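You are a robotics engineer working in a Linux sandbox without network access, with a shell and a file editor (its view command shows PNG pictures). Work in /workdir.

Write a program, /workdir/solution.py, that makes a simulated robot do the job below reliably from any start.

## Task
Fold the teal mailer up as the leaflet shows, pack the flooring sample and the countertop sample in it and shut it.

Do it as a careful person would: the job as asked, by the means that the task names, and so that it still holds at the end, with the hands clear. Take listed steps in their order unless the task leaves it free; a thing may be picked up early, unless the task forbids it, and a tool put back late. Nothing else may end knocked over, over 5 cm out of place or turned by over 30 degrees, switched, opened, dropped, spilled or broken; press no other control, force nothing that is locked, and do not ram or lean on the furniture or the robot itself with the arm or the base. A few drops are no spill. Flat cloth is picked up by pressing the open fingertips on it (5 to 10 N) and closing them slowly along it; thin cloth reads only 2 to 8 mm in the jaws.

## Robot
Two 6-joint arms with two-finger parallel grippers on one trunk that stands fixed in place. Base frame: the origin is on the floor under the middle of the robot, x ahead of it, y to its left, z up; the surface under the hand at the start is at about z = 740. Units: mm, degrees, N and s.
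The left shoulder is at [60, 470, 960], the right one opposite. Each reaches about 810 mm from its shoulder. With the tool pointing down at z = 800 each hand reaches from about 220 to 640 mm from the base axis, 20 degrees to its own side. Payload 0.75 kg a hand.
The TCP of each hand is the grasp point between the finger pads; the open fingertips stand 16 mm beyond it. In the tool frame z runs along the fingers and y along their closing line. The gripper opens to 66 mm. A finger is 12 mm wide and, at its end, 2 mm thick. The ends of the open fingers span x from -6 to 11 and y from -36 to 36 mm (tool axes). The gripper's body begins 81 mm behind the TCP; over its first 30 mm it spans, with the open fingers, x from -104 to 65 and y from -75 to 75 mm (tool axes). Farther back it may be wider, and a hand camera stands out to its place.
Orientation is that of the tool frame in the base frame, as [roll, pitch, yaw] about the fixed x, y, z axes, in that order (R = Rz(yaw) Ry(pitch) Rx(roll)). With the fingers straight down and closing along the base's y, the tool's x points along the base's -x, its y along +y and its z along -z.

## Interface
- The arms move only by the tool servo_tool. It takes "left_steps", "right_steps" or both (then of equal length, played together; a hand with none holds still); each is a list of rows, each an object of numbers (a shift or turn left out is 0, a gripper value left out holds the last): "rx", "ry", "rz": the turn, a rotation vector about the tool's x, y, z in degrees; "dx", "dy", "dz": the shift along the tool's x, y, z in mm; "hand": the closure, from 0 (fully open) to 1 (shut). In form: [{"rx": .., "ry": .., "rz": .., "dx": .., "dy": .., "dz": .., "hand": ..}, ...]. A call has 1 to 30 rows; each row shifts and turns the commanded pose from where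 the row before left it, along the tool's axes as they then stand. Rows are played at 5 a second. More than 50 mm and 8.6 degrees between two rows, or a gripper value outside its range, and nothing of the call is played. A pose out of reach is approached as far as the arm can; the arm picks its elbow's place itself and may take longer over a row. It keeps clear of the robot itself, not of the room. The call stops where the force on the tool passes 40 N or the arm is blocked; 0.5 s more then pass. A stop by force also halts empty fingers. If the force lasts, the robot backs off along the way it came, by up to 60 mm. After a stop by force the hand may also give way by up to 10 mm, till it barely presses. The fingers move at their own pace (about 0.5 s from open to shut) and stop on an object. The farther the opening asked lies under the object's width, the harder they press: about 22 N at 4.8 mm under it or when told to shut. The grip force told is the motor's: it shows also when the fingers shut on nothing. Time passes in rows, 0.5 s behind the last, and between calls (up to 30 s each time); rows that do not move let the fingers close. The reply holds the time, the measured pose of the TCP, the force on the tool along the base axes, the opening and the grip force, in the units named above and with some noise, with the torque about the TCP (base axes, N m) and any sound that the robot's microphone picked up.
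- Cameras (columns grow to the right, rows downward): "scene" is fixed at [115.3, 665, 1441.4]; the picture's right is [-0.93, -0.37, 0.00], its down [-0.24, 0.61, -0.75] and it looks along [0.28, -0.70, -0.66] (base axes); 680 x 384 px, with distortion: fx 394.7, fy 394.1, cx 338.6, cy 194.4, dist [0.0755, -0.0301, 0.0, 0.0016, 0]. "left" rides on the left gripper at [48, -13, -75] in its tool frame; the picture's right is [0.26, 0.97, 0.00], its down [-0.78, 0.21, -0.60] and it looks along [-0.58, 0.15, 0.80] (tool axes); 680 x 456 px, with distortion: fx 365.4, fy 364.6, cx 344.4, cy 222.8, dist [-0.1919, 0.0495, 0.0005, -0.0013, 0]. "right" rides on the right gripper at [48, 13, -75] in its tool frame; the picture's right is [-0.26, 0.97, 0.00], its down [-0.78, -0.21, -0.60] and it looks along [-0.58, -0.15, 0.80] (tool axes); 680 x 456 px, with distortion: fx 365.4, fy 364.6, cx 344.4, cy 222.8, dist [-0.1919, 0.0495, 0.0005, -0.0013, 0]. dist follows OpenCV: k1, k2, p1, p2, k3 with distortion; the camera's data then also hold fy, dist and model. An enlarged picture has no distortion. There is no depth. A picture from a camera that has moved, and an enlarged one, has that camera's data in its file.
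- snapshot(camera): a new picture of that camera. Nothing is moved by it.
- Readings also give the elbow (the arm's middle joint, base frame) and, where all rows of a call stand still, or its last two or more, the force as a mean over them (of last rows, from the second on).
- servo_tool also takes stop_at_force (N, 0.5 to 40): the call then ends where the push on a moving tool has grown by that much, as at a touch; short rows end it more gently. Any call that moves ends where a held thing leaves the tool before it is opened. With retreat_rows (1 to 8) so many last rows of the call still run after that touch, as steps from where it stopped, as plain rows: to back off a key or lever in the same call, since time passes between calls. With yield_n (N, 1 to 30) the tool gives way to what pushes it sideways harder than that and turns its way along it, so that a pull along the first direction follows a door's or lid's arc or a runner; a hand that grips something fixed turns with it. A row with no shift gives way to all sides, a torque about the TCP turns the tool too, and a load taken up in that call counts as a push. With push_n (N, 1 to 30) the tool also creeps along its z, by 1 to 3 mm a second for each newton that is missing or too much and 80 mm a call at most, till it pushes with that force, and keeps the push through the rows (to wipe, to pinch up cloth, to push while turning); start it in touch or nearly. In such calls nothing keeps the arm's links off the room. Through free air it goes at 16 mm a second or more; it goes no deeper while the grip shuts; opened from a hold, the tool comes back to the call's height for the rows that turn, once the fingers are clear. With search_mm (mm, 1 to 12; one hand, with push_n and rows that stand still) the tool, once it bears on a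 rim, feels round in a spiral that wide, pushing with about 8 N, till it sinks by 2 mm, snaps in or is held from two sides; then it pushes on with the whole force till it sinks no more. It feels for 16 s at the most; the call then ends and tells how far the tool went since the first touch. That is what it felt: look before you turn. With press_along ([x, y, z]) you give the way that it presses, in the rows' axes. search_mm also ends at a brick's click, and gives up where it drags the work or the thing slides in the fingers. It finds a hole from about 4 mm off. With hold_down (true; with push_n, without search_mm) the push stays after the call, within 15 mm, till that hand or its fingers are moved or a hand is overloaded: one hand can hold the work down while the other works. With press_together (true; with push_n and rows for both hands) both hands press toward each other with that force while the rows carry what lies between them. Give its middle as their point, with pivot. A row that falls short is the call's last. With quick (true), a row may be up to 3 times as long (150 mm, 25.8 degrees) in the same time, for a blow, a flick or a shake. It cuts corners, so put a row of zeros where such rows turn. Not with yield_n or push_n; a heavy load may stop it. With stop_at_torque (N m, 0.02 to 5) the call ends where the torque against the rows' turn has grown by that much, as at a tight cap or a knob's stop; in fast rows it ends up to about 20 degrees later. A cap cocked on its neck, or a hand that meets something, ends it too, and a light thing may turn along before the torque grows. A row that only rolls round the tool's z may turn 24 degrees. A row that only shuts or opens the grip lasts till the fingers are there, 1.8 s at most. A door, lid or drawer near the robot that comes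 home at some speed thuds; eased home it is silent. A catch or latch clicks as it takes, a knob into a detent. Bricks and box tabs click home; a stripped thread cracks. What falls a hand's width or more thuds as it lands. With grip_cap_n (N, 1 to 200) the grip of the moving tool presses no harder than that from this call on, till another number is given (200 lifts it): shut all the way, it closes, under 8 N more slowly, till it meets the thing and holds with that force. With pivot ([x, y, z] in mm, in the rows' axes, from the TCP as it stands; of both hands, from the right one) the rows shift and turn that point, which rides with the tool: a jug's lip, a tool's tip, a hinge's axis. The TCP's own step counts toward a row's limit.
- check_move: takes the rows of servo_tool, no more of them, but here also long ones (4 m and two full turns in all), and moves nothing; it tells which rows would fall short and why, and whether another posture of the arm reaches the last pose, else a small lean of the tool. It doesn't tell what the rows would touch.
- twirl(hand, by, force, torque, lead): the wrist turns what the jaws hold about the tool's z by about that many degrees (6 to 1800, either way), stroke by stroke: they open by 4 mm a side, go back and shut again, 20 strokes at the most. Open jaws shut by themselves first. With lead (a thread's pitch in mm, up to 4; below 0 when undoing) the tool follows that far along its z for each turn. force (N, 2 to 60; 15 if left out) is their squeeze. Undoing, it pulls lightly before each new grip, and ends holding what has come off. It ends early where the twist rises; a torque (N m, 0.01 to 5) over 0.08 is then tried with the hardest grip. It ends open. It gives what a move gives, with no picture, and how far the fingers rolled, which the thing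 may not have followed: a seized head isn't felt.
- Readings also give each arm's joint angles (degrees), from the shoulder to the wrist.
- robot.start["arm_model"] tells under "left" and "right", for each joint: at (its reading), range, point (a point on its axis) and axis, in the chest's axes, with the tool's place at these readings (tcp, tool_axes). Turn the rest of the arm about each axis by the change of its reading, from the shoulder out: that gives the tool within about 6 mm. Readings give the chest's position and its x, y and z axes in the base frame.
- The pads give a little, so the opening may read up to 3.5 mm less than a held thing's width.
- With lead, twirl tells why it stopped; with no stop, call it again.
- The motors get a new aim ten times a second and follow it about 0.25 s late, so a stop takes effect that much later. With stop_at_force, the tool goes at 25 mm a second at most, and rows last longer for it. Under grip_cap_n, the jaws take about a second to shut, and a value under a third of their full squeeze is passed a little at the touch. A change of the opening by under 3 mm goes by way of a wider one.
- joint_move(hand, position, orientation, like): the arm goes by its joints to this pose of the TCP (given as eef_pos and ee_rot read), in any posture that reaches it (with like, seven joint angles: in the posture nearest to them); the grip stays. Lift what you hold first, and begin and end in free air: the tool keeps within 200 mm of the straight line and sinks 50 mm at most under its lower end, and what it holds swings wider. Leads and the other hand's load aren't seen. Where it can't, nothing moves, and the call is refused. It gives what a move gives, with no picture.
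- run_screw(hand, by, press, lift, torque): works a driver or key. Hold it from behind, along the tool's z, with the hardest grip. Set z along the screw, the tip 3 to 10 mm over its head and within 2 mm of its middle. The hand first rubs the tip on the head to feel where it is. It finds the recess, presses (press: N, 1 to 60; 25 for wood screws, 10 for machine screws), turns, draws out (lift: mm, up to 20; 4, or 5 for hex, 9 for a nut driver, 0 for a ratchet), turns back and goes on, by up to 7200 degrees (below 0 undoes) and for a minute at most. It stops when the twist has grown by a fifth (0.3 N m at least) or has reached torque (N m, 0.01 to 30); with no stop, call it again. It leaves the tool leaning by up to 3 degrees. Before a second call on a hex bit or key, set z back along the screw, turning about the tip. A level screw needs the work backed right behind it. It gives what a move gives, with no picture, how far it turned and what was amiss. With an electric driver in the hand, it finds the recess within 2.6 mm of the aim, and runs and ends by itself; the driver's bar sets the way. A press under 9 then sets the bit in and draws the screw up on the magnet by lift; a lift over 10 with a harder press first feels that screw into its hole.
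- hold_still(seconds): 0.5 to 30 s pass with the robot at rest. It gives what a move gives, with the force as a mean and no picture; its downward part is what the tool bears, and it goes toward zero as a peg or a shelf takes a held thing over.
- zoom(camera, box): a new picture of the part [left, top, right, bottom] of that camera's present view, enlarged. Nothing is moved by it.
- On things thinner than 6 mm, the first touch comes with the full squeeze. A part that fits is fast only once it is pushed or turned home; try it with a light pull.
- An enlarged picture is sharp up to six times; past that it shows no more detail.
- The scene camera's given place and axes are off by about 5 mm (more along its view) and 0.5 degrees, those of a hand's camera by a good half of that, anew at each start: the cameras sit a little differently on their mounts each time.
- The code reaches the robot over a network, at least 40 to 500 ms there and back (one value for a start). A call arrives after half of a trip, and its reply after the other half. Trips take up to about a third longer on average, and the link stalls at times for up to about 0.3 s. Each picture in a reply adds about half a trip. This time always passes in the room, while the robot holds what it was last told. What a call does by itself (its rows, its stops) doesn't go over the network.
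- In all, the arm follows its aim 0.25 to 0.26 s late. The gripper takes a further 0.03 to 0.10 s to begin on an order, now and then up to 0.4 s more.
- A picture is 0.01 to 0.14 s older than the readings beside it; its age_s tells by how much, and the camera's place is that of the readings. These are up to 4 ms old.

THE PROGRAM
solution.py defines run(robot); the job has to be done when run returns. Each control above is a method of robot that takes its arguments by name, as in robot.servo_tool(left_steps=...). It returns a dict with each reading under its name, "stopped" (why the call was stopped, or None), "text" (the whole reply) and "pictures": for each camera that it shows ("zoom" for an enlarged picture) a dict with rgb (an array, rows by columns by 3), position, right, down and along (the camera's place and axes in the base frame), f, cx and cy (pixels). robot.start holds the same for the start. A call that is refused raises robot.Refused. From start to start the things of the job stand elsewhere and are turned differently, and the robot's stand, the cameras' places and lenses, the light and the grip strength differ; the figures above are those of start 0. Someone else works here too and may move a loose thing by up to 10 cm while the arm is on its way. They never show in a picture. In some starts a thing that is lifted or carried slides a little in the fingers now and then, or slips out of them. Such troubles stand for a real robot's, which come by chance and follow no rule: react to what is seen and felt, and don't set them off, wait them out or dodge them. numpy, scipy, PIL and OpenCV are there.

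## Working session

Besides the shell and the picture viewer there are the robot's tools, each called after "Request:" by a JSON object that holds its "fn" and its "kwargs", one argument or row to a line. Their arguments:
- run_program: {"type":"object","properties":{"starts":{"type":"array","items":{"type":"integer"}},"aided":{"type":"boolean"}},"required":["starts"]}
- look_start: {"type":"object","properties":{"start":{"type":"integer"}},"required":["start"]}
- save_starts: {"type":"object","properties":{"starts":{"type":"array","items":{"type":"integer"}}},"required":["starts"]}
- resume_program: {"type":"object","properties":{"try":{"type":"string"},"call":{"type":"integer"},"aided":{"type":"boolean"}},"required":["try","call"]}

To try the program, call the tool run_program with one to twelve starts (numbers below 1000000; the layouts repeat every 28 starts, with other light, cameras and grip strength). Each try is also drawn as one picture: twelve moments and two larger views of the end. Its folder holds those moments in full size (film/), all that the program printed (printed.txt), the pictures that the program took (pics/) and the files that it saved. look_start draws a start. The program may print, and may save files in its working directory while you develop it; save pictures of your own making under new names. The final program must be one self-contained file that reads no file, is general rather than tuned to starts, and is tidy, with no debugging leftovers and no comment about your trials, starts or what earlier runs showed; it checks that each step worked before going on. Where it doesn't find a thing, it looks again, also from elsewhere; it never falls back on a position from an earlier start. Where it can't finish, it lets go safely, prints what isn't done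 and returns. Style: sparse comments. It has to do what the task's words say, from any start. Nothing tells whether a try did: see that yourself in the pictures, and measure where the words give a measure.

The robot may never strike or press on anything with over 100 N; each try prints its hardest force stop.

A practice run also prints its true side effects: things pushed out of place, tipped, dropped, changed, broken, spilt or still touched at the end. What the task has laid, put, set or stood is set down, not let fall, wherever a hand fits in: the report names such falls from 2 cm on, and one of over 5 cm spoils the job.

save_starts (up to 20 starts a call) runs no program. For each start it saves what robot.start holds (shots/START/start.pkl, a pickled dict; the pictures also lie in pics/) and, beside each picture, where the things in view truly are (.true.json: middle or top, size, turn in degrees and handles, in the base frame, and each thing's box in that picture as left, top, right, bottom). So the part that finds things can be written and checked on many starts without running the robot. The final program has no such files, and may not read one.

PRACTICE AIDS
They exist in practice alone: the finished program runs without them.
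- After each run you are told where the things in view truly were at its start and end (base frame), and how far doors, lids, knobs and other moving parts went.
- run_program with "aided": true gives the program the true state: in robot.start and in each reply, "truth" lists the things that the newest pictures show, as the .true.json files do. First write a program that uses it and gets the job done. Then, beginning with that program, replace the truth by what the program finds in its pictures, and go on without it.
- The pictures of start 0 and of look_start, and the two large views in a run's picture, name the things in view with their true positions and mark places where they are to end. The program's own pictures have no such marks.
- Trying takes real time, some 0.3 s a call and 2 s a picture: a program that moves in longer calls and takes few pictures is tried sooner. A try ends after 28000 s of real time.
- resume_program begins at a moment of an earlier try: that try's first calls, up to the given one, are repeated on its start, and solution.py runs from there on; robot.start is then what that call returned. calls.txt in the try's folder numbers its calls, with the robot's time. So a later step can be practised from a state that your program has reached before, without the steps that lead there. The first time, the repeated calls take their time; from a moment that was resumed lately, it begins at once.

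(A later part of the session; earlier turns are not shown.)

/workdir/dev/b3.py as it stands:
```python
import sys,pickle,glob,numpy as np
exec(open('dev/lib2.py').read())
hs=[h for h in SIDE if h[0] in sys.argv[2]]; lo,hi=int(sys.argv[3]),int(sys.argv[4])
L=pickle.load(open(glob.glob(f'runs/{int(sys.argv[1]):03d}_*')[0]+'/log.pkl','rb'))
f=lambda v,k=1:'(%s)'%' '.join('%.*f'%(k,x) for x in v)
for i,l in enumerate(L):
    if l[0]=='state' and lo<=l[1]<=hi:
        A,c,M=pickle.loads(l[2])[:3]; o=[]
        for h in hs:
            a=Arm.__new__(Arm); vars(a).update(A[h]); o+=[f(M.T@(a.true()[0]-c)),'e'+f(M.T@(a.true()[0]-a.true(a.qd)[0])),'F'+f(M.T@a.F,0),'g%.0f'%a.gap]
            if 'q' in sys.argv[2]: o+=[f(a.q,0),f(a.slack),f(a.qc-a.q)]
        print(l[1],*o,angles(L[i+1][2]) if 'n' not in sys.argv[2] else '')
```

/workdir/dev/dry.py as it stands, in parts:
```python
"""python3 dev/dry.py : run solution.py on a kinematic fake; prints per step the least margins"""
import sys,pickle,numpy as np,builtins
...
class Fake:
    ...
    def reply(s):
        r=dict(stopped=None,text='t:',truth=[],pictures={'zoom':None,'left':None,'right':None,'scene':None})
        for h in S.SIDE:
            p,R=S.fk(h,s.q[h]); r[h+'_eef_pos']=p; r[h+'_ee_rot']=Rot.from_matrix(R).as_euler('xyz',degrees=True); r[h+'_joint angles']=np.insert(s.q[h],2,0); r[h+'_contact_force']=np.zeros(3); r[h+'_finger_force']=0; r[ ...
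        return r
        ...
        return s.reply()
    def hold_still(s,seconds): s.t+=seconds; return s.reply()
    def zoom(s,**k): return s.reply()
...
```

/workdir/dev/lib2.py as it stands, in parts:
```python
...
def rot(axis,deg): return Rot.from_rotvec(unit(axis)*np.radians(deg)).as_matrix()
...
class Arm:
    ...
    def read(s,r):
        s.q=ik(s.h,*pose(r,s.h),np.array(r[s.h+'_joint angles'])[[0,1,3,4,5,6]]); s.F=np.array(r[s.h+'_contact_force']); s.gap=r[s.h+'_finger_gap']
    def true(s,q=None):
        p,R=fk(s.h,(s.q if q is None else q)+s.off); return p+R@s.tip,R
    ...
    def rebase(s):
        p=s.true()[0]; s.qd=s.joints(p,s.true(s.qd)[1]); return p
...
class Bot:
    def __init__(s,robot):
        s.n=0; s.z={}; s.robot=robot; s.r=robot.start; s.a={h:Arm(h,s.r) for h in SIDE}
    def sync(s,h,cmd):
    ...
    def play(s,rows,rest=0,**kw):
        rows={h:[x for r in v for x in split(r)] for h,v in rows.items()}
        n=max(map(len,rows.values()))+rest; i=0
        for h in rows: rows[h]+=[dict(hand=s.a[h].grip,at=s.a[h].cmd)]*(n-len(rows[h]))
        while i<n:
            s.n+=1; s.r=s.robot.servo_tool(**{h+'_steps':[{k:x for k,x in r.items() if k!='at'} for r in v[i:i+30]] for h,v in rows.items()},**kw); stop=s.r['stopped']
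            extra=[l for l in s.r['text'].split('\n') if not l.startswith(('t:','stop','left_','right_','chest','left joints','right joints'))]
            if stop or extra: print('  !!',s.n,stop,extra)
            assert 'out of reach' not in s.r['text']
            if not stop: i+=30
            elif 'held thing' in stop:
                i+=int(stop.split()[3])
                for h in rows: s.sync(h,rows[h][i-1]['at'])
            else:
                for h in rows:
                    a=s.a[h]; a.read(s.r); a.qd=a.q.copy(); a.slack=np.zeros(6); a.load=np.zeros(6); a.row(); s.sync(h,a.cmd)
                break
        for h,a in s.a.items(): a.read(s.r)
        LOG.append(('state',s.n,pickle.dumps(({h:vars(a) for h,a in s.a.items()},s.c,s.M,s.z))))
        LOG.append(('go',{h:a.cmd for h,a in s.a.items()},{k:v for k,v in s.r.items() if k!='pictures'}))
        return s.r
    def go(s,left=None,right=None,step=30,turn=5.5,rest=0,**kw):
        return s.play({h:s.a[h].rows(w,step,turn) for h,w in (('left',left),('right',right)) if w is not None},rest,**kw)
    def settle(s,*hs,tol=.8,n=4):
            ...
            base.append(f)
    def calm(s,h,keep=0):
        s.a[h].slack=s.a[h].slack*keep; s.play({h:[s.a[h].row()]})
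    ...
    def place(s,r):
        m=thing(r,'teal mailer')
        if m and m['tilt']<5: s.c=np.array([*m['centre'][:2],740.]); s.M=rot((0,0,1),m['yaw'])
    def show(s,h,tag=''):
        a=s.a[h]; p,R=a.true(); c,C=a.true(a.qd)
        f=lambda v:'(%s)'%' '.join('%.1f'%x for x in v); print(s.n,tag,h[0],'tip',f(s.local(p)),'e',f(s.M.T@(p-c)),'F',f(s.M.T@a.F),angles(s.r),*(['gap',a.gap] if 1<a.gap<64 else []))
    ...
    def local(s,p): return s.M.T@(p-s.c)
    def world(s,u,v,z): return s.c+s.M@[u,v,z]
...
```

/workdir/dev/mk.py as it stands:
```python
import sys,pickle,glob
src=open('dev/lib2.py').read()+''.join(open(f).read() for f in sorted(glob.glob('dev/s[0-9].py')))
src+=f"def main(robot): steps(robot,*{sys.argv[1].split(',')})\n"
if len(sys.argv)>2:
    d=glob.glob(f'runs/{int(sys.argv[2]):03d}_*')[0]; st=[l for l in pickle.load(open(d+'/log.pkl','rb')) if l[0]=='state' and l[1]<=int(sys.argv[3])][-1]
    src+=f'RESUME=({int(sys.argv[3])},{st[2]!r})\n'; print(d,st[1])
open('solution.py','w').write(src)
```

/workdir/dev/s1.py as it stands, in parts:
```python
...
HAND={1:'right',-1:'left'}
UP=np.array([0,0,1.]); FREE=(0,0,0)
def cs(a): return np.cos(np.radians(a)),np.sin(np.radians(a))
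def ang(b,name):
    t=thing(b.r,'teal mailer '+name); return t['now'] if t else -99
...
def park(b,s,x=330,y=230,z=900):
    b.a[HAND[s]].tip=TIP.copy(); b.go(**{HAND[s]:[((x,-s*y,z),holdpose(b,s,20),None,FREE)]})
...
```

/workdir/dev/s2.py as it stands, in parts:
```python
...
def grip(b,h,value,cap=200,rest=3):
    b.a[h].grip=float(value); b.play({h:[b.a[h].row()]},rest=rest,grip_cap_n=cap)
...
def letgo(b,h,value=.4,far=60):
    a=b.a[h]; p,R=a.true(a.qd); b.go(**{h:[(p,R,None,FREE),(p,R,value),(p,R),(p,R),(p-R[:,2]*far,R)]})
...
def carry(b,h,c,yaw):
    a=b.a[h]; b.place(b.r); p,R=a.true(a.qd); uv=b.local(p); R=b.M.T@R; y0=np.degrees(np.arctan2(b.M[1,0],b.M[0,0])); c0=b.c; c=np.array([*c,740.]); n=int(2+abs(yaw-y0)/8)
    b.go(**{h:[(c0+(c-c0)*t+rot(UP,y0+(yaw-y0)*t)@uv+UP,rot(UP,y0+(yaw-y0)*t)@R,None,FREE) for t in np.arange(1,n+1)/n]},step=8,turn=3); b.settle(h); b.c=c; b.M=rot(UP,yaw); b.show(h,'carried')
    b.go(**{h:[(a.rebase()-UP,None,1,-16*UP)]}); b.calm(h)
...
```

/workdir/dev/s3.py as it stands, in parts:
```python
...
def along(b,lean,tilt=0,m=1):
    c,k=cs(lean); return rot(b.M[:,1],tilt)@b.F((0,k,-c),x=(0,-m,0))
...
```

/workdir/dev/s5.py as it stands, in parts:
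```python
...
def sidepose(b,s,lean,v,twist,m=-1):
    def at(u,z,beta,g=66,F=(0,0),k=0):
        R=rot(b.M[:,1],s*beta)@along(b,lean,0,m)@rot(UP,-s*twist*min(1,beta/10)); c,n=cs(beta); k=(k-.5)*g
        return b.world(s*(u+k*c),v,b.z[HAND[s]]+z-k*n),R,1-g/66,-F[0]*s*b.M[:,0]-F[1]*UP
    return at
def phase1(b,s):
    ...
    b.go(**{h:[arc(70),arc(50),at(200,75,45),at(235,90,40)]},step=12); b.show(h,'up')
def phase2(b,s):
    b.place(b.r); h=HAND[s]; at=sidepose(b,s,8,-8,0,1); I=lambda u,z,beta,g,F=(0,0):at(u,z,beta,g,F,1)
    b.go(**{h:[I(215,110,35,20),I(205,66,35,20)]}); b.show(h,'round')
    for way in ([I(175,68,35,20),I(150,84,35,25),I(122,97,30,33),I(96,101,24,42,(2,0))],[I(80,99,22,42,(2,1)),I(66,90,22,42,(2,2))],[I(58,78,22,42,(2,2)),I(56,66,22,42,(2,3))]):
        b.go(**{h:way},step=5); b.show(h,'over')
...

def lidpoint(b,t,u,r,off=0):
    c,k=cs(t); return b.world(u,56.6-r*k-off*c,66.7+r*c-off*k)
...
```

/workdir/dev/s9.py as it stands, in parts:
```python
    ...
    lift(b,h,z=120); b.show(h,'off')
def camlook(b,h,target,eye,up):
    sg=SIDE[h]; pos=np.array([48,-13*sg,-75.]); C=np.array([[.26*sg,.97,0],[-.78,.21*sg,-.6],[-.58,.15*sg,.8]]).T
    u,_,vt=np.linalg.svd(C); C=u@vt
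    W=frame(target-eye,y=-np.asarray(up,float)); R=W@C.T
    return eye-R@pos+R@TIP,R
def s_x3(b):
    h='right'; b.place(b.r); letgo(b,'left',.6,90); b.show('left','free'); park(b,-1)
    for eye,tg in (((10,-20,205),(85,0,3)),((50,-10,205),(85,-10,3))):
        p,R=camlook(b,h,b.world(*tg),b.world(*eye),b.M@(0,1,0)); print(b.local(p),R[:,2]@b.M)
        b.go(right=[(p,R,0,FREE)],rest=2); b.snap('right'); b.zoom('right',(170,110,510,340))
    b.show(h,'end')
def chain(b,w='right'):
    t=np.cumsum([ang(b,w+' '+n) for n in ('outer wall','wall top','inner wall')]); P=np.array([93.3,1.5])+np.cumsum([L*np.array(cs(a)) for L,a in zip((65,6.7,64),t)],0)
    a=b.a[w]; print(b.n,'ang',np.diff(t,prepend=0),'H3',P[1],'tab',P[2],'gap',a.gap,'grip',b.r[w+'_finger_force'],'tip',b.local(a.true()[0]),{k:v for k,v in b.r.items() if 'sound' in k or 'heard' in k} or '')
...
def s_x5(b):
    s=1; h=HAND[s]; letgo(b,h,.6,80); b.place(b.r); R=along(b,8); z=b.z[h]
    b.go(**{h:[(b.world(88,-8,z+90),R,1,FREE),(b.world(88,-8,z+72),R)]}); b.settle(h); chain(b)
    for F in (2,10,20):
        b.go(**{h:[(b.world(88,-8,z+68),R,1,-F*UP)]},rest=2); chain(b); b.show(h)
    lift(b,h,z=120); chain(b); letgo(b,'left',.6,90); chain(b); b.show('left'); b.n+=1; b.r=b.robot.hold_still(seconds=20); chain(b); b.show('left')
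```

```bash
cd /workdir; python3 dev/b3.py 69 r 220 226; grep -n . runs/069_start4/calls.txt | tail -14 | head -8;  python3 - <<'E'
import pickle
for t in ('068','069'):
  L=pickle.load(open(f'runs/{t}_start4/log.pkl','rb'))
  for l in L:
    if l[0]=='go':
        r=l[2]; print(r['t'],r.get('heard'),[x['now'] for n in ('right outer wall','right wall top','right inner wall','back wall') for x in r['truth'] if x['name'].endswith(n)],r['left_contact_force'])
E
```

```text
221 (91.2 -22.0 89.4) e(2.7 -2.9 -0.3) F(-1 0 -5) g27 M304,26,741/-75/0 bw=88 fw=90 lbe=89 lfe=101 rfe=90 riw=109 row=90 rwt=70
222 (93.0 -12.0 68.6) e(5.0 -4.0 0.2) F(0 -1 3) g0 M304,26,741/-75/0 bw=88 fw=90 lbe=89 lfe=101 rfe=90 riw=109 row=90 rwt=70
223 (89.0 -6.7 67.4) e(1.0 1.3 -1.0) F(6 -7 3) g0 M304,26,741/-75/0 bw=88 fw=90 lbe=89 lfe=101 rfe=90 riw=108 row=90 rwt=70
224 (86.7 -7.0 68.8) e(-1.3 1.0 0.4) F(-2 2 -4) g0 M304,26,741/-75/0 bw=88 fw=90 lbe=89 lfe=101 rfe=90 riw=108 row=90 rwt=70
225 (88.1 -10.8 68.3) e(0.1 -2.8 -0.1) F(-6 7 -3) g0 M304,26,741/-75/0 bw=88 fw=90 lbe=89 lfe=101 rfe=90 riw=108 row=90 rwt=70
226 (90.9 -7.7 68.3) e(2.9 0.3 -0.1) F(-6 6 -2) g0 M304,26,741/-75/0 bw=88 fw=90 lbe=89 lfe=101 rfe=90 riw=108 row=90 rwt=70
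219:219 466.1 s servo_tool
220:220 467.6 s servo_tool
221:221 469.8 s servo_tool
222:222 470.9 s servo_tool
223:223 471.8 s servo_tool
224:224 472.7 s servo_tool
225:225 473.7 s servo_tool
226:226 474.6 s servo_tool
445.7 None [89.1, 98.0, 58.5, 89.1] [1.2, 0.0, 2.3]
447.7 None [89.2, 98.0, 63.3, 89.1] [-1.0, -1.9, 1.3]
449.2 None [89.1, 95.4, 66.8, 89.0] [0.7, -2.3, 1.0]
450.8 None [89.0, 87.6, 77.6, 88.9] [0.9, -1.1, 0.0]
452.3 None [89.0, 82.9, 84.3, 88.8] [-0.7, -2.3, 1.4]
453.8 None [89.1, 80.1, 88.5, 88.8] [-0.2, -1.3, 0.2]
455.3 None [89.3, 74.5, 97.3, 88.7] [-1.2, -2.0, 0.5]
456.9 None [89.5, 72.0, 101.6, 88.7] [1.2, -1.3, 0.5]
458.4 None [89.7, 69.5, 106.9, 88.7] [0.8, -1.4, 0.8]
460.9 None [89.7, 79.1, 101.1, 88.5] [-1.3, 0.8, 0.2]
462.4 None [89.7, 79.2, 101.1, 88.4] [-1.4, 1.3, -0.1]
463.9 click, click [89.7, 80.2, 99.4, 88.3] [-0.8, 0.8, 0.1]
465.5 None [89.6, 80.3, 99.0, 88.3] [-0.2, 1.4, -0.7]
467.0 None [89.6, 80.3, 99.0, 88.3] [-0.6, 0.7, -0.2]
469.8 None [89.9, 69.5, 109.0, 88.5] [1.7, 0.0, 1.1]
470.9 None [89.9, 69.5, 108.9, 88.5] [0.9, -1.3, 0.9]
471.8 None [89.9, 69.6, 108.5, 88.5] [0.5, -0.4, 0.6]
472.7 None [89.8, 69.6, 108.5, 88.4] [-0.5, 0.6, 0.9]
473.7 None [89.8, 69.6, 108.4, 88.4] [0.0, -0.1, 1.3]
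474.6 None [89.8, 69.6, 108.4, 88.4] [0.0, -1.0, 1.2]
475.9 None [89.8, 69.7, 108.2, 88.4] [0.6, 0.1, 1.6]
477.2 None [89.8, 69.9, 108.0, 88.4] [1.0, -1.0, 1.5]
478.6 None [89.8, 70.0, 107.8, 88.4] [-0.4, -1.3, 1.9]
480.1 None [89.8, 69.8, 108.0, 88.4] [-0.6, 0.0, 1.7]
482.4 None [89.8, 69.7, 108.1, 81.8] [0.6, 0.5, -4.3]
```

```bash
cd /workdir; cat >> dev/s9.py <<'E'
def s_x6(b):
    s=1; b.place(b.r); h=HAND[s]; at=sidepose(b,s,8,-8,0,1); I=lambda u,z,beta,g,F=(0,0):at(u,z,beta,g,F,1); chain(b)
    b.go(**{h:[I(63,14,0,31,(2,0)),I(72,14,0,22,(2,0))]},step=3); chain(b)
    b.go(**{h:[(I(83,14,0,12)[0],None,1,FREE)]},step=1.5,rest=8,grip_cap_n=9); chain(b)
    grip(b,h,1,9,8); chain(b)
    grip(b,h,1,5,8); chain(b)
    grip(b,h,1-14/66); chain(b)
    s_x5(b)
E
python3 dev/mk.py x6 65 203
```

```text
runs/065_start4 203
```

Request:
{"fn": "resume_program", "kwargs": {
  "try": "065_start4",
  "call": 203,
  "aided": true
}}

```text
start 4: the program ran to its end; ended at 490 s after 17 calls; force stops 0; side effects: none; picture: runs/070_start4/film.png
truly, at the start (base frame, mm): teal mailer middle [339.0, 38.0, 741.0], turned -89.0 degrees; flooring sample middle [428.0, -337.0, 748.0], turned 99.0 degrees; teal mailer inside top [343.0, 38.0, 743.0], turned -89.0 degrees; countertop sample middle [332.0, 350.0, 748.0], turned 54.0 degrees; teal mailer left back ear middle [425.0, 155.0, 741.0], turned to 0.0 degrees (shut 90.0, open 0.0); teal mailer left wall top middle [337.0, 200.0, 741.0], turned to 0.0 degrees (shut 90.0, open 0.0); teal mailer left inner wall middle [336.0, 235.0, 741.0], turned to 0.0 degrees (shut 90.0, open 0.0); teal mailer left outer wall middle [337.0, 164.0, 741.0], turned to -0.0 degrees (shut 90.0, open 0.0);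 teal mailer left lid wing middle [514.0, 147.0, 741.0], turned to 0.0 degrees (shut 90.0, open 0.0); teal mailer right wall top middle [341.0, -124.0, 741.0], turned to 0.0 degrees (shut 90.0, open 0.0); teal mailer back wall middle [428.0, 40.0, 741.0], turned to -0.0 degrees (shut 90.0, open 0.0); teal mailer right outer wall middle [341.0, -88.0, 741.0], turned to -0.0 degrees (shut 90.0, open 0.0); teal mailer right inner wall middle [342.0, -159.0, 741.0], turned to 0.0 degrees (shut 90.0, open 0.0); teal mailer left front ear middle [250.0, 152.0, 741.0], turned to -0.0 degrees (shut 90.0, open 0.0); teal mailer lid middle [515.0, 41.0, 741.0], turned to -0.0 degrees (shut 90.0, open 0.0); teal mailer right front ear middle [253.0, -78.0, 741.0], turned to -0.0 degrees (shut 90.0, open 0.0)
truly, at the end (base frame, mm): teal mailer middle [301.0, 22.0, 762.0], turned -72.0 degrees; flooring sample middle [428.0, -337.0, 748.0], turned 99.0 degrees; teal mailer inside top [305.0, 23.0, 762.0], turned -72.0 degrees; countertop sample middle [332.0, 350.0, 748.0], turned 54.0 degrees; teal mailer left front ear middle [255.0, 99.0, 806.0], turned to 95.9 degrees (shut 90.0, open 0.0); teal mailer right inner wall middle [357.0, -71.0, 827.0], turned to 48.7 degrees (shut 90.0, open 0.0); teal mailer right front ear middle [310.0, -70.0, 805.0], turned to 89.1 degrees (shut 90.0, open 0.0); teal mailer right wall top middle [361.0, -101.0, 811.0], turned to 55.5 degrees (shut 90.0, open 0.0); teal mailer right outer wall middle [345.0, -84.0, 785.0], turned to 49.1 degrees (shut 90.0, open 0.0); teal mailer front wall middle [259.0, 8.0, 813.0], turned to 84.4 degrees (shut 90.0, open 0.0); teal mailer left outer wall middle [263.0, 142.0, 762.0], turned to 0.3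 degrees (shut 90.0, open 0.0); teal mailer left wall top middle [252.0, 176.0, 763.0], turned to 0.4 degrees (shut 90.0, open 0.0); teal mailer right back ear middle [398.0, -41.0, 776.0], turned to 89.6 degrees (shut 90.0, open 0.0); teal mailer left back ear middle [342.0, 131.0, 777.0], turned to 87.0 degrees (shut 90.0, open 0.0); teal mailer left inner wall middle [241.0, 210.0, 763.0], turned to -0.1 degrees (shut 90.0, open 0.0); teal mailer back wall middle [380.0, 48.0, 754.0], turned to 42.6 degrees (shut 90.0, open 0.0)
truly, parts that move: teal mailer left back ear turns from 90 (shut) to 0 (open) degrees: 0 at the start, 0 to 89.9 on the way, 87 at the end; teal mailer left wall top turns from 90 (shut) to 0 (open) degrees: 0 at the start, 0 to 0.4 on the way, 0.4 at the end; teal mailer left inner wall turns from 90 (shut) to 0 (open) degrees: 0 at the start, -0.1 to 0 on the way, -0.1 at the end; teal mailer left outer wall turns from 90 (shut) to 0 (open) degrees: -0 at the start, -0 to 0.5 on the way, 0.3 at the end; teal mailer left lid wing turns from 90 (shut) to 0 (open) degrees: 0 at the start, 0 to 0.4 on the way, 0.3 at the end; teal mailer right wall top turns from 90 (shut) to 0 (open) degrees: 0 at the start, 0 to 98 on the way, 55.5 at the end; teal mailer back wall turns from 90 (shut) to 0 (open) degrees: -0 at the start, -0 to 89.3 on the way, 42.6 at the end; teal mailer right outer wall turns from 90 (shut) to 0 (open) degrees: -0 at the start, -0 to 89.2 on the way, 49.1 at the end
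== x6 from call 203
203 ang [88.9 98.  51.9] H3 [87.9 65.7] tab [54.7 10.9] gap 35.2 grip 0.6 tip [76.6 -8.4 21.1] 
204 ang [89.1 96.1 65.8] H3 [87.6 65.9] tab [66.8  5.4] gap 24.0 grip 8.6 tip [79.1 -5.5 17.3] 
205 ang [89.1 95.1 67.2] H3 [87.6 66. ] tab [67.2  5.3] gap 23.8 grip 7.8 tip [83.1 -6.8 17.4] 
206 ang [89.1 94.4 68.1] H3 [87.6 66.1] tab [67.4  5.4] gap 23.3 grip 8.2 tip [83.5 -7.  17.6] 
207 ang [89.1 93.8 68.8] H3 [87.6 66.2] tab [67.5  5.4] gap 23.3 grip 5.1 tip [84.3 -6.2 17.7] 
208 ang [89.2 77.1 93.2] H3 [87.7 68.1] tab [76.   5.2] gap 16.7 grip 13.9 tip [87.1 -5.7 18.8] 
214 ang [49.1 61.7 53.7] H3 [133.5  56.9] tab [71.8 74. ] gap 0.0 grip 15.9 tip [87.3 -9.1 69.2] 
215 ang [49.3 63.5 55.5] H3 [133.1  57. ] tab [70.4 69.9] gap 0.0 grip 16.2 tip [85.8 -8.9 65.8] 
215  r tip (85.8 -8.9 65.8) e (-2.2 -0.9 1.4) F (0.0 0.7 6.5) M305,24,741/-74/0 bw=89 fw=90 lbe=87 lfe=101 rfe=89 riw=56 row=49 rwt=64
216 ang [49.3 63.5 55.5] H3 [133.1  57. ] tab [70.4 69.9] gap 0.0 grip 16.9 tip [85.8 -8.9 65.7] 
216  r tip (85.8 -8.9 65.7) e (-2.2 -0.9 1.3) F (0.9 0.5 12.9) M305,24,741/-74/0 bw=89 fw=90 lbe=87 lfe=101 rfe=89 riw=56 row=49 rwt=64
217 ang [49.2 63.5 55.5] H3 [133.2  56.9] tab [70.5 70. ] gap 0.0 grip 17.1 tip [85.8 -9.  65.5] 
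217  r tip (85.8 -9.0 65.5) e (-2.2 -1.0 1.1) F (-1.4 2.1 21.1) M305,24,741/-74/0 bw=89 fw=90 lbe=87 lfe=101 rfe=89 riw=56 row=49 rwt=64
218 ang [49.1 55.7 48.9] H3 [134.1  57.1] tab [76.8 85.5] gap 0.0 grip 17.0 tip [ 85.7  -9.  120.2] 
219 ang [49.1 55.5 48.7] H3 [134.2  57.1] tab [77.  85.9] gap 0.0 grip 17.0 tip [ 85.2  -8.9 122.1] 
219  l tip (-96.2 -29.6 112.1) e (-3.1 0.2 -2.4) F (-0.5 0.3 -5.6) M301,22,762/-72/21 bw=43 fw=84 lbe=87 lfe=96 rfe=89 riw=49 row=49 rwt=56 gap 26.2
220 ang [49.1 55.5 48.7] H3 [134.2  57.1] tab [77.  85.9] gap 0.0 grip 16.6 tip [ 85.2  -8.9 122.1] 
220  l tip (-96.2 -29.6 112.1) e (-3.1 0.2 -2.4) F (-0.5 0.3 -5.6) M301,22,762/-72/21 bw=43 fw=84 lbe=87 lfe=96 rfe=89 riw=49 row=49 rwt=56 gap 26.2
== end 220
real 69
```

```bash
cd /workdir; cat >> dev/s9.py <<'E'
def s_x7(b):
    s=1; b.place(b.r); h=HAND[s]; at=sidepose(b,s,8,-8,0,1); I=lambda u,z,beta,g,F=(0,0):at(u,z,beta,g,F,1); chain(b)
    b.go(**{h:[I(63,12,0,31,(2,0)),I(72,12,0,22,(2,0))]},step=3,grip_cap_n=200); chain(b)
    b.go(**{h:[I(94-g,12,0,g) for g in range(21,7,-1)]},step=1.5,rest=6); chain(b)
    grip(b,h,1); chain(b)
    p=b.a[h].true(b.a[h].qd)[0]
    b.go(**{h:[(p,None,1-g/66) for g in (4,5,6,7,7.5,8,8,8,8.5,9,10,12)]}); chain(b)
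    s_x5(b)
E
python3 dev/mk.py x7 65 203
```

```text
runs/065_start4 203
```

Request:
{"fn": "resume_program", "kwargs": {
  "try": "065_start4",
  "call": 203,
  "aided": true
}}

```text
start 4: the program ran to its end; ended at 500 s after 16 calls; force stops 0; side effects: none; picture: runs/071_start4/film.png
truly, at the start (base frame, mm): teal mailer middle [339.0, 38.0, 741.0], turned -89.0 degrees; flooring sample middle [428.0, -337.0, 748.0], turned 99.0 degrees; teal mailer inside top [343.0, 38.0, 743.0], turned -89.0 degrees; countertop sample middle [332.0, 350.0, 748.0], turned 54.0 degrees; teal mailer left back ear middle [425.0, 155.0, 741.0], turned to 0.0 degrees (shut 90.0, open 0.0); teal mailer left wall top middle [337.0, 200.0, 741.0], turned to 0.0 degrees (shut 90.0, open 0.0); teal mailer left inner wall middle [336.0, 235.0, 741.0], turned to 0.0 degrees (shut 90.0, open 0.0); teal mailer left outer wall middle [337.0, 164.0, 741.0], turned to -0.0 degrees (shut 90.0, open 0.0); teal mailer left lid wing middle [514.0, 147.0, 741.0], turned to 0.0 degrees (shut 90.0, open 0.0); teal mailer right wall top middle [341.0, -124.0, 741.0], turned to 0.0 degrees (shut 90.0, open 0.0); teal mailer back wall middle [428.0, 40.0, 741.0], turned to -0.0 degrees (shut 90.0, open 0.0); teal mailer right outer wall middle [341.0, -88.0, 741.0], turned to -0.0 degrees (shut 90.0, open 0.0); teal mailer right inner wall middle [342.0, -159.0, 741.0], turned to 0.0 degrees (shut 90.0, open 0.0); teal mailer left front ear middle [250.0, 152.0, 741.0], turned to -0.0 degrees (shut 90.0, open 0.0); teal mailer lid middle [515.0, 41.0, 741.0], turned to -0.0 degrees (shut 90.0, open 0.0); teal mailer right front ear middle [253.0, -78.0, 741.0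], turned to -0.0 degrees (shut 90.0, open 0.0)
truly, at the end (base frame, mm): teal mailer middle [303.0, 25.0, 762.0], turned -73.0 degrees; flooring sample middle [428.0, -337.0, 748.0], turned 99.0 degrees; teal mailer inside top [307.0, 26.0, 762.0], turned -73.0 degrees; countertop sample middle [332.0, 350.0, 748.0], turned 54.0 degrees; teal mailer left front ear middle [259.0, 102.0, 806.0], turned to 98.8 degrees (shut 90.0, open 0.0); teal mailer right inner wall middle [356.0, -69.0, 824.0], turned to 60.5 degrees (shut 90.0, open 0.0); teal mailer right front ear middle [310.0, -67.0, 805.0], turned to 90.3 degrees (shut 90.0, open 0.0); teal mailer right wall top middle [360.0, -100.0, 811.0], turned to 50.6 degrees (shut 90.0, open 0.0); teal mailer right outer wall middle [345.0, -83.0, 785.0], turned to 48.8 degrees (shut 90.0, open 0.0); teal mailer front wall middle [261.0, 12.0, 814.0], turned to 85.0 degrees (shut 90.0, open 0.0); teal mailer left outer wall middle [267.0, 146.0, 763.0], turned to 0.3 degrees (shut 90.0, open 0.0); teal mailer right back ear middle [398.0, -40.0, 776.0], turned to 90.8 degrees (shut 90.0, open 0.0); teal mailer left wall top middle [257.0, 180.0, 763.0], turned to 0.4 degrees (shut 90.0, open 0.0); teal mailer left back ear middle [346.0, 132.0, 777.0], turned to 88.1 degrees (shut 90.0, open 0.0); teal mailer left inner wall middle [247.0, 214.0, 763.0], turned to -0.1 degrees (shut 90.0, open 0.0); teal mailer back wall middle [383.0, 49.0, 754.0], turned to 43.2 degrees (shut 90.0, open 0.0)
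truly, parts that move: teal mailer left back ear turns from 90 (shut) to 0 (open) degrees: 0 at the start, 0 to 89.7 on the way, 88.1 at the end; teal mailer left wall top turns from 90 (shut) to 0 (open) degrees: 0 at the start, 0 to 0.4 on the way, 0.4 at the end; teal mailer left inner wall turns from 90 (shut) to 0 (open) degrees: 0 at the start, -0.1 to 0 on the way, -0.1 at the end; teal mailer left outer wall turns from 90 (shut) to 0 (open) degrees: -0 at the start, -0 to 0.3 on the way, 0.3 at the end; teal mailer left lid wing turns from 90 (shut) to 0 (open) degrees: 0 at the start, 0 to 0.4 on the way, 0.3 at the end; teal mailer right wall top turns from 90 (shut) to 0 (open) degrees: 0 at the start, 0 to 98 on the way, 50.6 at the end; teal mailer back wall turns from 90 (shut) to 0 (open) degrees: -0 at the start, -0 to 89.4 on the way, 43.2 at the end; teal mailer right outer wall turns from 90 (shut) to 0 (open) degrees: -0 at the start, -0 to 90 on the way, 48.8 at the end
== x7 from call 203
203 ang [88.9 98.  51.9] H3 [87.9 65.7] tab [54.7 10.9] gap 35.2 grip 0.6 tip [76.6 -8.4 21.1] 
204 ang [89.2 93.6 69.2] H3 [87.5 66.2] tab [67.7  5.3] gap 24.0 grip 8.9 tip [79.4 -5.7 15.2] 
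205 ang [ 90.   69.5 110.5] H3 [87.  68.8] tab [87.   4.8] gap 8.8 grip 9.0 tip [87.3 -5.4 16.8] 
206 ang [ 90.   69.5 110.5] H3 [87.  68.8] tab [87.   4.8] gap 8.8 grip 9.1 tip [87.6 -5.6 17.2] 
207 ang [ 89.9  69.2 109.7] H3 [87.2 68.9] tab [85.8  4.9] gap 11.7 grip 0.1 tip [89.  -4.7 17.3] 
213 ang [49.8 53.4 64.3] H3 [133.7  57.7] tab [71.2 71.5] gap 0.0 grip 18.7 tip [85.9 -6.1 70.7] 
214 ang [49.2 54.5 65.3] H3 [134.2  57.2] tab [71.4 69.4] gap 0.0 grip 19.2 tip [85.7 -7.7 65.6] 
214  r tip (85.7 -7.7 65.6) e (-2.3 0.3 1.2) F (-2.9 2.1 12.5) M304,26,741/-75/0 bw=89 fw=90 lbe=88 lfe=101 rfe=90 riw=65 row=49 rwt=54
215 ang [49.2 54.5 65.3] H3 [134.2  57.2] tab [71.4 69.4] gap 0.0 grip 19.5 tip [85.6 -7.7 65.5] 
215  r tip (85.6 -7.7 65.5) e (-2.4 0.3 1.1) F (-3.8 3.4 18.7) M304,26,741/-75/0 bw=89 fw=90 lbe=88 lfe=101 rfe=90 riw=65 row=49 rwt=54
216 ang [49.1 54.5 65.4] H3 [134.3  57.1] tab [71.5 69.4] gap 0.0 grip 19.8 tip [85.7 -7.7 65.4] 
216  r tip (85.7 -7.7 65.4) e (-2.3 0.3 1.0) F (-0.0 1.4 23.6) M304,26,741/-75/0 bw=89 fw=90 lbe=88 lfe=101 rfe=90 riw=65 row=49 rwt=54
217 ang [49.1 54.4 65.4] H3 [134.3  57.1] tab [71.5 69.5] gap 0.0 grip 19.2 tip [ 86.6  -8.5 118.4] 
218 ang [48.8 50.6 60.5] H3 [135.  57.] tab [74.9 79. ] gap 0.0 grip 18.1 tip [ 85.9  -8.3 120.3] 
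218  l tip (-94.2 -30.2 112.1) e (-2.5 1.4 -2.4) F (-0.6 1.2 -5.1) M303,25,762/-73/21 bw=43 fw=85 lbe=88 lfe=99 rfe=90 riw=60 row=49 rwt=51 gap 25.8
219 ang [48.8 50.6 60.5] H3 [135.  57.] tab [74.9 79. ] gap 0.0 grip 19.1 tip [ 85.9  -8.3 120.3] 
219  l tip (-94.2 -30.2 112.1) e (-2.5 1.4 -2.4) F (-0.6 1.2 -5.1) M303,25,762/-73/21 bw=43 fw=85 lbe=88 lfe=99 rfe=90 riw=60 row=49 rwt=51 gap 25.8
== end 219
real 86
```

```bash
cd /workdir
cat >> dev/s9.py <<'E'
def wait(b,t): b.n+=1; b.r=b.robot.hold_still(seconds=t)
def s_x8(b):
    s=1; b.place(b.r); h=HAND[s]; at=sidepose(b,s,8,-8,0,1); I=lambda u,z,beta,g,F=(0,0):at(u,z,beta,g,F,1); chain(b)
    wait(b,20); chain(b)
    b.go(**{h:[I(60,24,0,35,(2,2)),I(62,18,0,32,(2,0))]},step=3,grip_cap_n=200); chain(b)
    b.go(**{h:[I(94-g,18,0,g) for g in range(31,12,-1)]},step=1.5); chain(b)
    b.go(**{h:[I(94-g,18,0,g) for g in np.arange(12,6.9,-.25)]},step=1.5,rest=4); chain(b)
    p=b.a[h].true(b.a[h].qd)[0]
    b.go(**{h:[(p,None,1-g/66) for g in np.arange(7,12,.25)]}); chain(b)
    s_x5(b)
E
python3 dev/mk.py x8 65 202
```

```text
runs/065_start4 202
```

Request:
{"fn": "resume_program", "kwargs": {
  "try": "065_start4",
  "call": 202,
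  "aided": true
}}

```text
start 4: the program ran to its end; ended at 514 s after 17 calls; force stops 0; side effects: none; picture: runs/072_start4/film.png
truly, at the start (base frame, mm): teal mailer middle [339.0, 38.0, 741.0], turned -89.0 degrees; flooring sample middle [428.0, -337.0, 748.0], turned 99.0 degrees; teal mailer inside top [343.0, 38.0, 743.0], turned -89.0 degrees; countertop sample middle [332.0, 350.0, 748.0], turned 54.0 degrees; teal mailer left back ear middle [425.0, 155.0, 741.0], turned to 0.0 degrees (shut 90.0, open 0.0); teal mailer left wall top middle [337.0, 200.0, 741.0], turned to 0.0 degrees (shut 90.0, open 0.0); teal mailer left inner wall middle [336.0, 235.0, 741.0], turned to 0.0 degrees (shut 90.0, open 0.0); teal mailer left outer wall middle [337.0, 164.0, 741.0], turned to -0.0 degrees (shut 90.0, open 0.0); teal mailer left lid wing middle [514.0, 147.0, 741.0], turned to 0.0 degrees (shut 90.0, open 0.0); teal mailer right wall top middle [341.0, -124.0, 741.0], turned to 0.0 degrees (shut 90.0, open 0.0); teal mailer back wall middle [428.0, 40.0, 741.0], turned to -0.0 degrees (shut 90.0, open 0.0); teal mailer right outer wall middle [341.0, -88.0, 741.0], turned to -0.0 degrees (shut 90.0, open 0.0); teal mailer right inner wall middle [342.0, -159.0, 741.0], turned to 0.0 degrees (shut 90.0, open 0.0); teal mailer left front ear middle [250.0, 152.0, 741.0], turned to -0.0 degrees (shut 90.0, open 0.0); teal mailer lid middle [515.0, 41.0, 741.0], turned to -0.0 degrees (shut 90.0, open 0.0); teal mailer right front ear middle [253.0, -78.0, 741.0], turned to -0.0 degrees (shut 90.0, open 0.0)
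truly, at the end (base frame, mm): teal mailer middle [303.0, 25.0, 741.0], turned -75.0 degrees; flooring sample middle [428.0, -337.0, 748.0], turned 99.0 degrees; teal mailer inside top [307.0, 26.0, 743.0], turned -75.0 degrees; countertop sample middle [332.0, 350.0, 748.0], turned 54.0 degrees; teal mailer right wall top middle [327.0, -62.0, 807.0], turned to 84.9 degrees (shut 90.0, open 0.0); teal mailer left front ear middle [251.0, 99.0, 772.0], turned to 100.6 degrees (shut 90.0, open 0.0); teal mailer right lid wing middle [425.0, -52.0, 850.0], turned to 0.3 degrees (shut 90.0, open 0.0); teal mailer right inner wall middle [326.0, -59.0, 775.0], turned to 94.4 degrees (shut 90.0, open 0.0); teal mailer right outer wall middle [328.0, -65.0, 774.0], turned to 89.6 degrees (shut 90.0, open 0.0); teal mailer left back ear middle [314.0, 122.0, 775.0], turned to 88.2 degrees (shut 90.0, open 0.0); teal mailer front wall middle [249.0, 10.0, 774.0], turned to 90.4 degrees (shut 90.0, open 0.0); teal mailer left lid wing middle [370.0, 153.0, 850.0], turned to 0.3 degrees (shut 90.0, open 0.0); teal mailer lid middle [398.0, 50.0, 850.0], turned to -31.1 degrees (shut 90.0, open 0.0); teal mailer left outer wall middle [271.0, 147.0, 742.0], turned to 0.2 degrees (shut 90.0, open 0.0); teal mailer left wall top middle [261.0, 181.0, 742.0], turned to 0.4 degrees (shut 90.0, open 0.0); teal mailer back wall middle [362.0, 41.0, 774.0], turned to 83.4 degrees (shut 90.0, open 0.0)
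truly, parts that move: teal mailer left back ear turns from 90 (shut) to 0 (open) degrees: 0 at the start, 0 to 89.3 on the way, 88.2 at the end; teal mailer left wall top turns from 90 (shut) to 0 (open) degrees: 0 at the start, 0 to 0.4 on the way, 0.4 at the end; teal mailer left inner wall turns from 90 (shut) to 0 (open) degrees: 0 at the start, 0 to 0 on the way, 0 at the end; teal mailer left outer wall turns from 90 (shut) to 0 (open) degrees: -0 at the start, -0 to 0.3 on the way, 0.2 at the end; teal mailer left lid wing turns from 90 (shut) to 0 (open) degrees: 0 at the start, 0 to 0.4 on the way, 0.3 at the end; teal mailer right wall top turns from 90 (shut) to 0 (open) degrees: 0 at the start, 0 to 98.3 on the way, 84.9 at the end; teal mailer back wall turns from 90 (shut) to 0 (open) degrees: -0 at the start, -0 to 92.4 on the way, 83.4 at the end; teal mailer right outer wall turns from 90 (shut) to 0 (open) degrees: -0 at the start, -0 to 90.7 on the way, 89.6 at the end
== x8 from call 202
202 ang [88.8 97.9 34. ] H3 [88.  65.7] tab [39.5 24. ] gap 33.0 grip 1.2 tip [77.3 -8.2 40.6] 
203 ang [89.5 98.3 34.4] H3 [87.2 65.6] tab [39.8 22.6] gap 33.0 grip 1.2 tip [77.3 -8.2 40.6] 
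204 ang [89.5 98.3 53.5] H3 [87.2 65.6] tab [56.5  9.5] gap 32.8 grip 2.8 tip [76.1 -6.5 20.2] 
205 ang [89.3 75.  96.5] H3 [87.6 68.3] tab [77.4  5.1] gap 15.5 grip 11.0 tip [85.5 -6.9 19.3] 
206 ang [ 89.9  70.9 109.1] H3 [87.1 68.7] tab [87.   4.7] gap 9.1 grip 9.5 tip [88.6 -7.3 19.5] 
207 ang [ 89.7  78.6 101.7] H3 [87.1 67.9] tab [87.1  3.9] gap 11.8 grip 0.6 tip [90.5 -7.6 19.3] 
213 ang [89.7 79.5 99.8] H3 [87.1 67.8] tab [85.9  3.8] gap 0.0 grip 19.2 tip [86.1 -7.  69.2] 
  !! 214 None ['heard: click, click']
214 ang [89.6 80.7 98.6] H3 [87.1 67.6] tab [85.9  3.6] gap 0.0 grip 19.1 tip [86.1 -7.5 66.5] {'heard': 'click, click'}
214  r tip (86.1 -7.5 66.5) e (-1.9 0.5 2.1) F (-0.4 1.8 8.0) M303,25,741/-75/0 bw=89 lbe=88 lfe=101 rbe=90 rfe=90 riw=99 row=90 rwt=81
215 ang [89.6 81.2 98.1] H3 [87.1 67.6] tab [85.9  3.6] gap 0.0 grip 19.0 tip [86.  -7.5 66.3] 
215  r tip (86.0 -7.5 66.3) e (-2.0 0.5 1.9) F (-2.9 4.3 13.7) M303,25,741/-75/0 bw=89 lbe=88 lfe=101 rbe=90 rfe=90 riw=98 row=90 rwt=81
216 ang [89.6 83.9 95.5] H3 [87.1 67.3] tab [86.   3.3] gap 0.0 grip 18.9 tip [86.1 -7.6 66. ] 
216  r tip (86.1 -7.6 66.0) e (-1.9 0.4 1.6) F (-3.9 4.5 18.5) M303,25,741/-75/0 bw=89 lbe=88 lfe=101 rbe=90 rfe=90 riw=96 row=90 rwt=84
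217 ang [89.6 84.9 94.4] H3 [87.1 67.1] tab [85.9  3.2] gap 0.0 grip 18.6 tip [ 85.9  -8.  120. ] 
218 ang [89.6 84.9 94.4] H3 [87.1 67.1] tab [85.9  3.2] gap 0.0 grip 19.0 tip [ 85.5  -7.7 121.2] 
218  l tip (-94.1 -29.4 112.6) e (-2.7 1.3 -1.8) F (-0.8 0.2 -4.0) M303,25,741/-75/0 fw=90 l=-31 lbe=88 lfe=101 rbe=90 rfe=90 riw=94 row=90 rwt=85 gap 25.9
219 ang [89.6 84.9 94.4] H3 [87.1 67.1] tab [85.9  3.2] gap 0.0 grip 18.7 tip [ 85.5  -7.7 121.2] 
219  l tip (-94.1 -29.4 112.6) e (-2.7 1.3 -1.8) F (-0.8 0.2 -4.0) M303,25,741/-75/0 fw=90 l=-31 lbe=88 lfe=101 rbe=90 rfe=90 riw=94 row=90 rwt=85 gap 25.9
== end 219
real 108
```

```bash
cd /workdir
python3 - <<'E'
s=open('dev/lib2.py').read()
s=s.replace("s.n=0; s.z={};","s.n=0; s.heard=''; s.z={};").replace("stop=s.r['stopped']\n","stop=s.r['stopped']; s.heard+=s.r.get('heard') or ''\n")
s=s.replace("    def calm(s,h,keep=0):","    def wait(s,t): s.n+=1; s.r=s.robot.hold_still(seconds=t)\n    def calm(s,h,keep=0):")
open('dev/lib2.py','w').write(s)
s=open('dev/s5.py').read()
i=s.index('def phase2'); j=s.index('def lidpoint')
s=s[:i]+'''def inner(b,s,lean=8):
    at=sidepose(b,s,lean,-8,0,1); return lambda u,z,beta,g,F=(0,0):at(u,z,beta,g,F,1)
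def phase2(b,s):
    b.place(b.r); h=HAND[s]; I=inner(b,s)
    b.go(**{h:[I(215,110,35,20),I(205,66,35,20)]}); b.show(h,'round')
    b.go(**{h:[I(175,68,35,20),I(150,84,35,25),I(122,97,30,33),I(96,101,24,42,(2,0))]},step=6); b.show(h,'over')
def ease(b,h,by,down=7):
    a=b.a[h]; p=a.rebase(); R=a.true(a.qd)[1]; T=rot(b.M[:,0],-by); H=b.world(0,56.6,1.5)
    b.go(**{h:[(H+T@(p-H),T@R,None,-down*UP)]},step=1.5); b.settle(h); b.calm(h); b.show(h,'eased')
def chain(b,w):
    t=np.cumsum([ang(b,w+' '+n) for n in ('outer wall','wall top','inner wall')]); P=np.array([93.3,1.5])+np.cumsum([L*np.array(cs(a)) for L,a in zip((65,6.7,64),t)],0)
    a=b.a[w]; print(b.n,'ang',np.diff(t,prepend=0),'tab',P[2],'gap',a.gap,'grip',b.r[w+'_finger_force'],'tip',b.local(a.true()[0]),'bw',ang(b,'back wall'))
def staple(b,s):
    b.place(b.r); h=HAND[s]; a=b.a[h]; I=inner(b,s); b.heard=''
    b.go(**{h:[I(80,99,22,42,(2,1)),I(70,90,22,34,(2,2)),I(67,78,20,30,(2,2)),I(66,66,20,29,(2,3)),I(66,54,16,28,(2,3)),I(66,46,12,28,(2,3))]},step=4,grip_cap_n=200); chain(b,h)
    b.wait(18); chain(b,h)
    b.go(**{h:[I(64,26,0,30,(2,2))]+[I(94-g,np.interp(g,(14,30),(20,24)),0,g) for g in range(29,13,-1)]},step=3); chain(b,h)
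    b.go(**{h:[I(94-g,np.interp(g,(6,13),(16,20)),0,g) for g in np.arange(13,5.9,-.5)]},step=3,rest=2); chain(b,h)
    p=a.true()[0]; z=a.true(a.qd)[0][2]; p[2]=z
    b.go(**{h:[(p-UP*k*.4,None,1-(6+k*.3)/66) for k in range(20)]}); chain(b,h)
    top=p-s*2.5*b.M[:,0]; top[2]=740+b.z[h]+69; R=a.true(a.qd)[1]
    b.go(**{h:[(p,None,.7),(top+12*UP,None),(top+12*UP,None,1),(top+3*UP,None)]},step=12); b.settle(h,n=2)
    b.go(**{h:[(top-2*UP,None,1,-F*UP) for F in (4,12,20,26)]},rest=4); chain(b,h)
    b.go(**{h:[(top,None,1,FREE),(top+15*UP,None)]}); chain(b,h); return p
def wallgrip(b,s,v=5,z=28):
    h=HAND[s]; b.place(b.r); R=rot(b.M[:,1],s*4)@along(b,8); P=b.world(s*90,v,b.z[h]+z)
    b.go(**{h:[(P+62*UP,R,.6,FREE),(P,R)]},step=15); b.settle(h,n=2); grip(b,h,1); b.go(**{h:[(b.a[h].rebase(),None,1,-10*UP)]}); b.calm(h); b.show(h,'wallgrip')
def s_stR(b): ease(b,'left',3.8); staple(b,1)
def s_p1R(b): phase1(b,1)
def s_p2R(b): phase2(b,1)
def s_swap(b): wallgrip(b,1); letgo(b,'left',.6,90); park(b,-1,300,300); carry(b,'right',(305,-15),-105)
def s_p1L(b): phase1(b,-1)
def s_p2L(b): phase2(b,-1)
def s_stL(b): staple(b,-1); letgo(b,'right',.6,90); b.show('right','free')

'''+s[j:]
open('dev/s5.py','w').write(s)
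s=open('dev/s9.py').read(); i=s.index('def camlook'); j=s.index('def s_x3'); open('dev/s9.py','w').write(s[i:j])
s=open('dev/dry.py').read()
s=s.replace("    def hold_still","    def joint_move(s,**k): return s.reply()\n    def hold_still"); open('dev/dry.py','w').write(s)
E
python3 dev/mk.py stR,swap,p1L,p2L,stL 64 196; python3 dev/dry.py dragC,raise,lid,p1R,p2R,stR,swap,p1L,p2L,stL
```

```text
runs/064_start4 196
dragC calls 0 8 6s 
raise calls 8 19 20s lplate=10@17 rplate=17@11 llim2=11@13
lid calls 19 25 18s lplate=7@20
p1R calls 25 32 17s lplate=9@26
p2R calls 32 34 5s lplate=9@33
stR calls 34 44 38s lplate=15@35 hands=13@39
swap calls 44 53 9s lplate=18@45 hands=33@45
p1L calls 53 60 17s 
p2L calls 60 62 5s 
stL calls 62 71 39s hands=23@65
```

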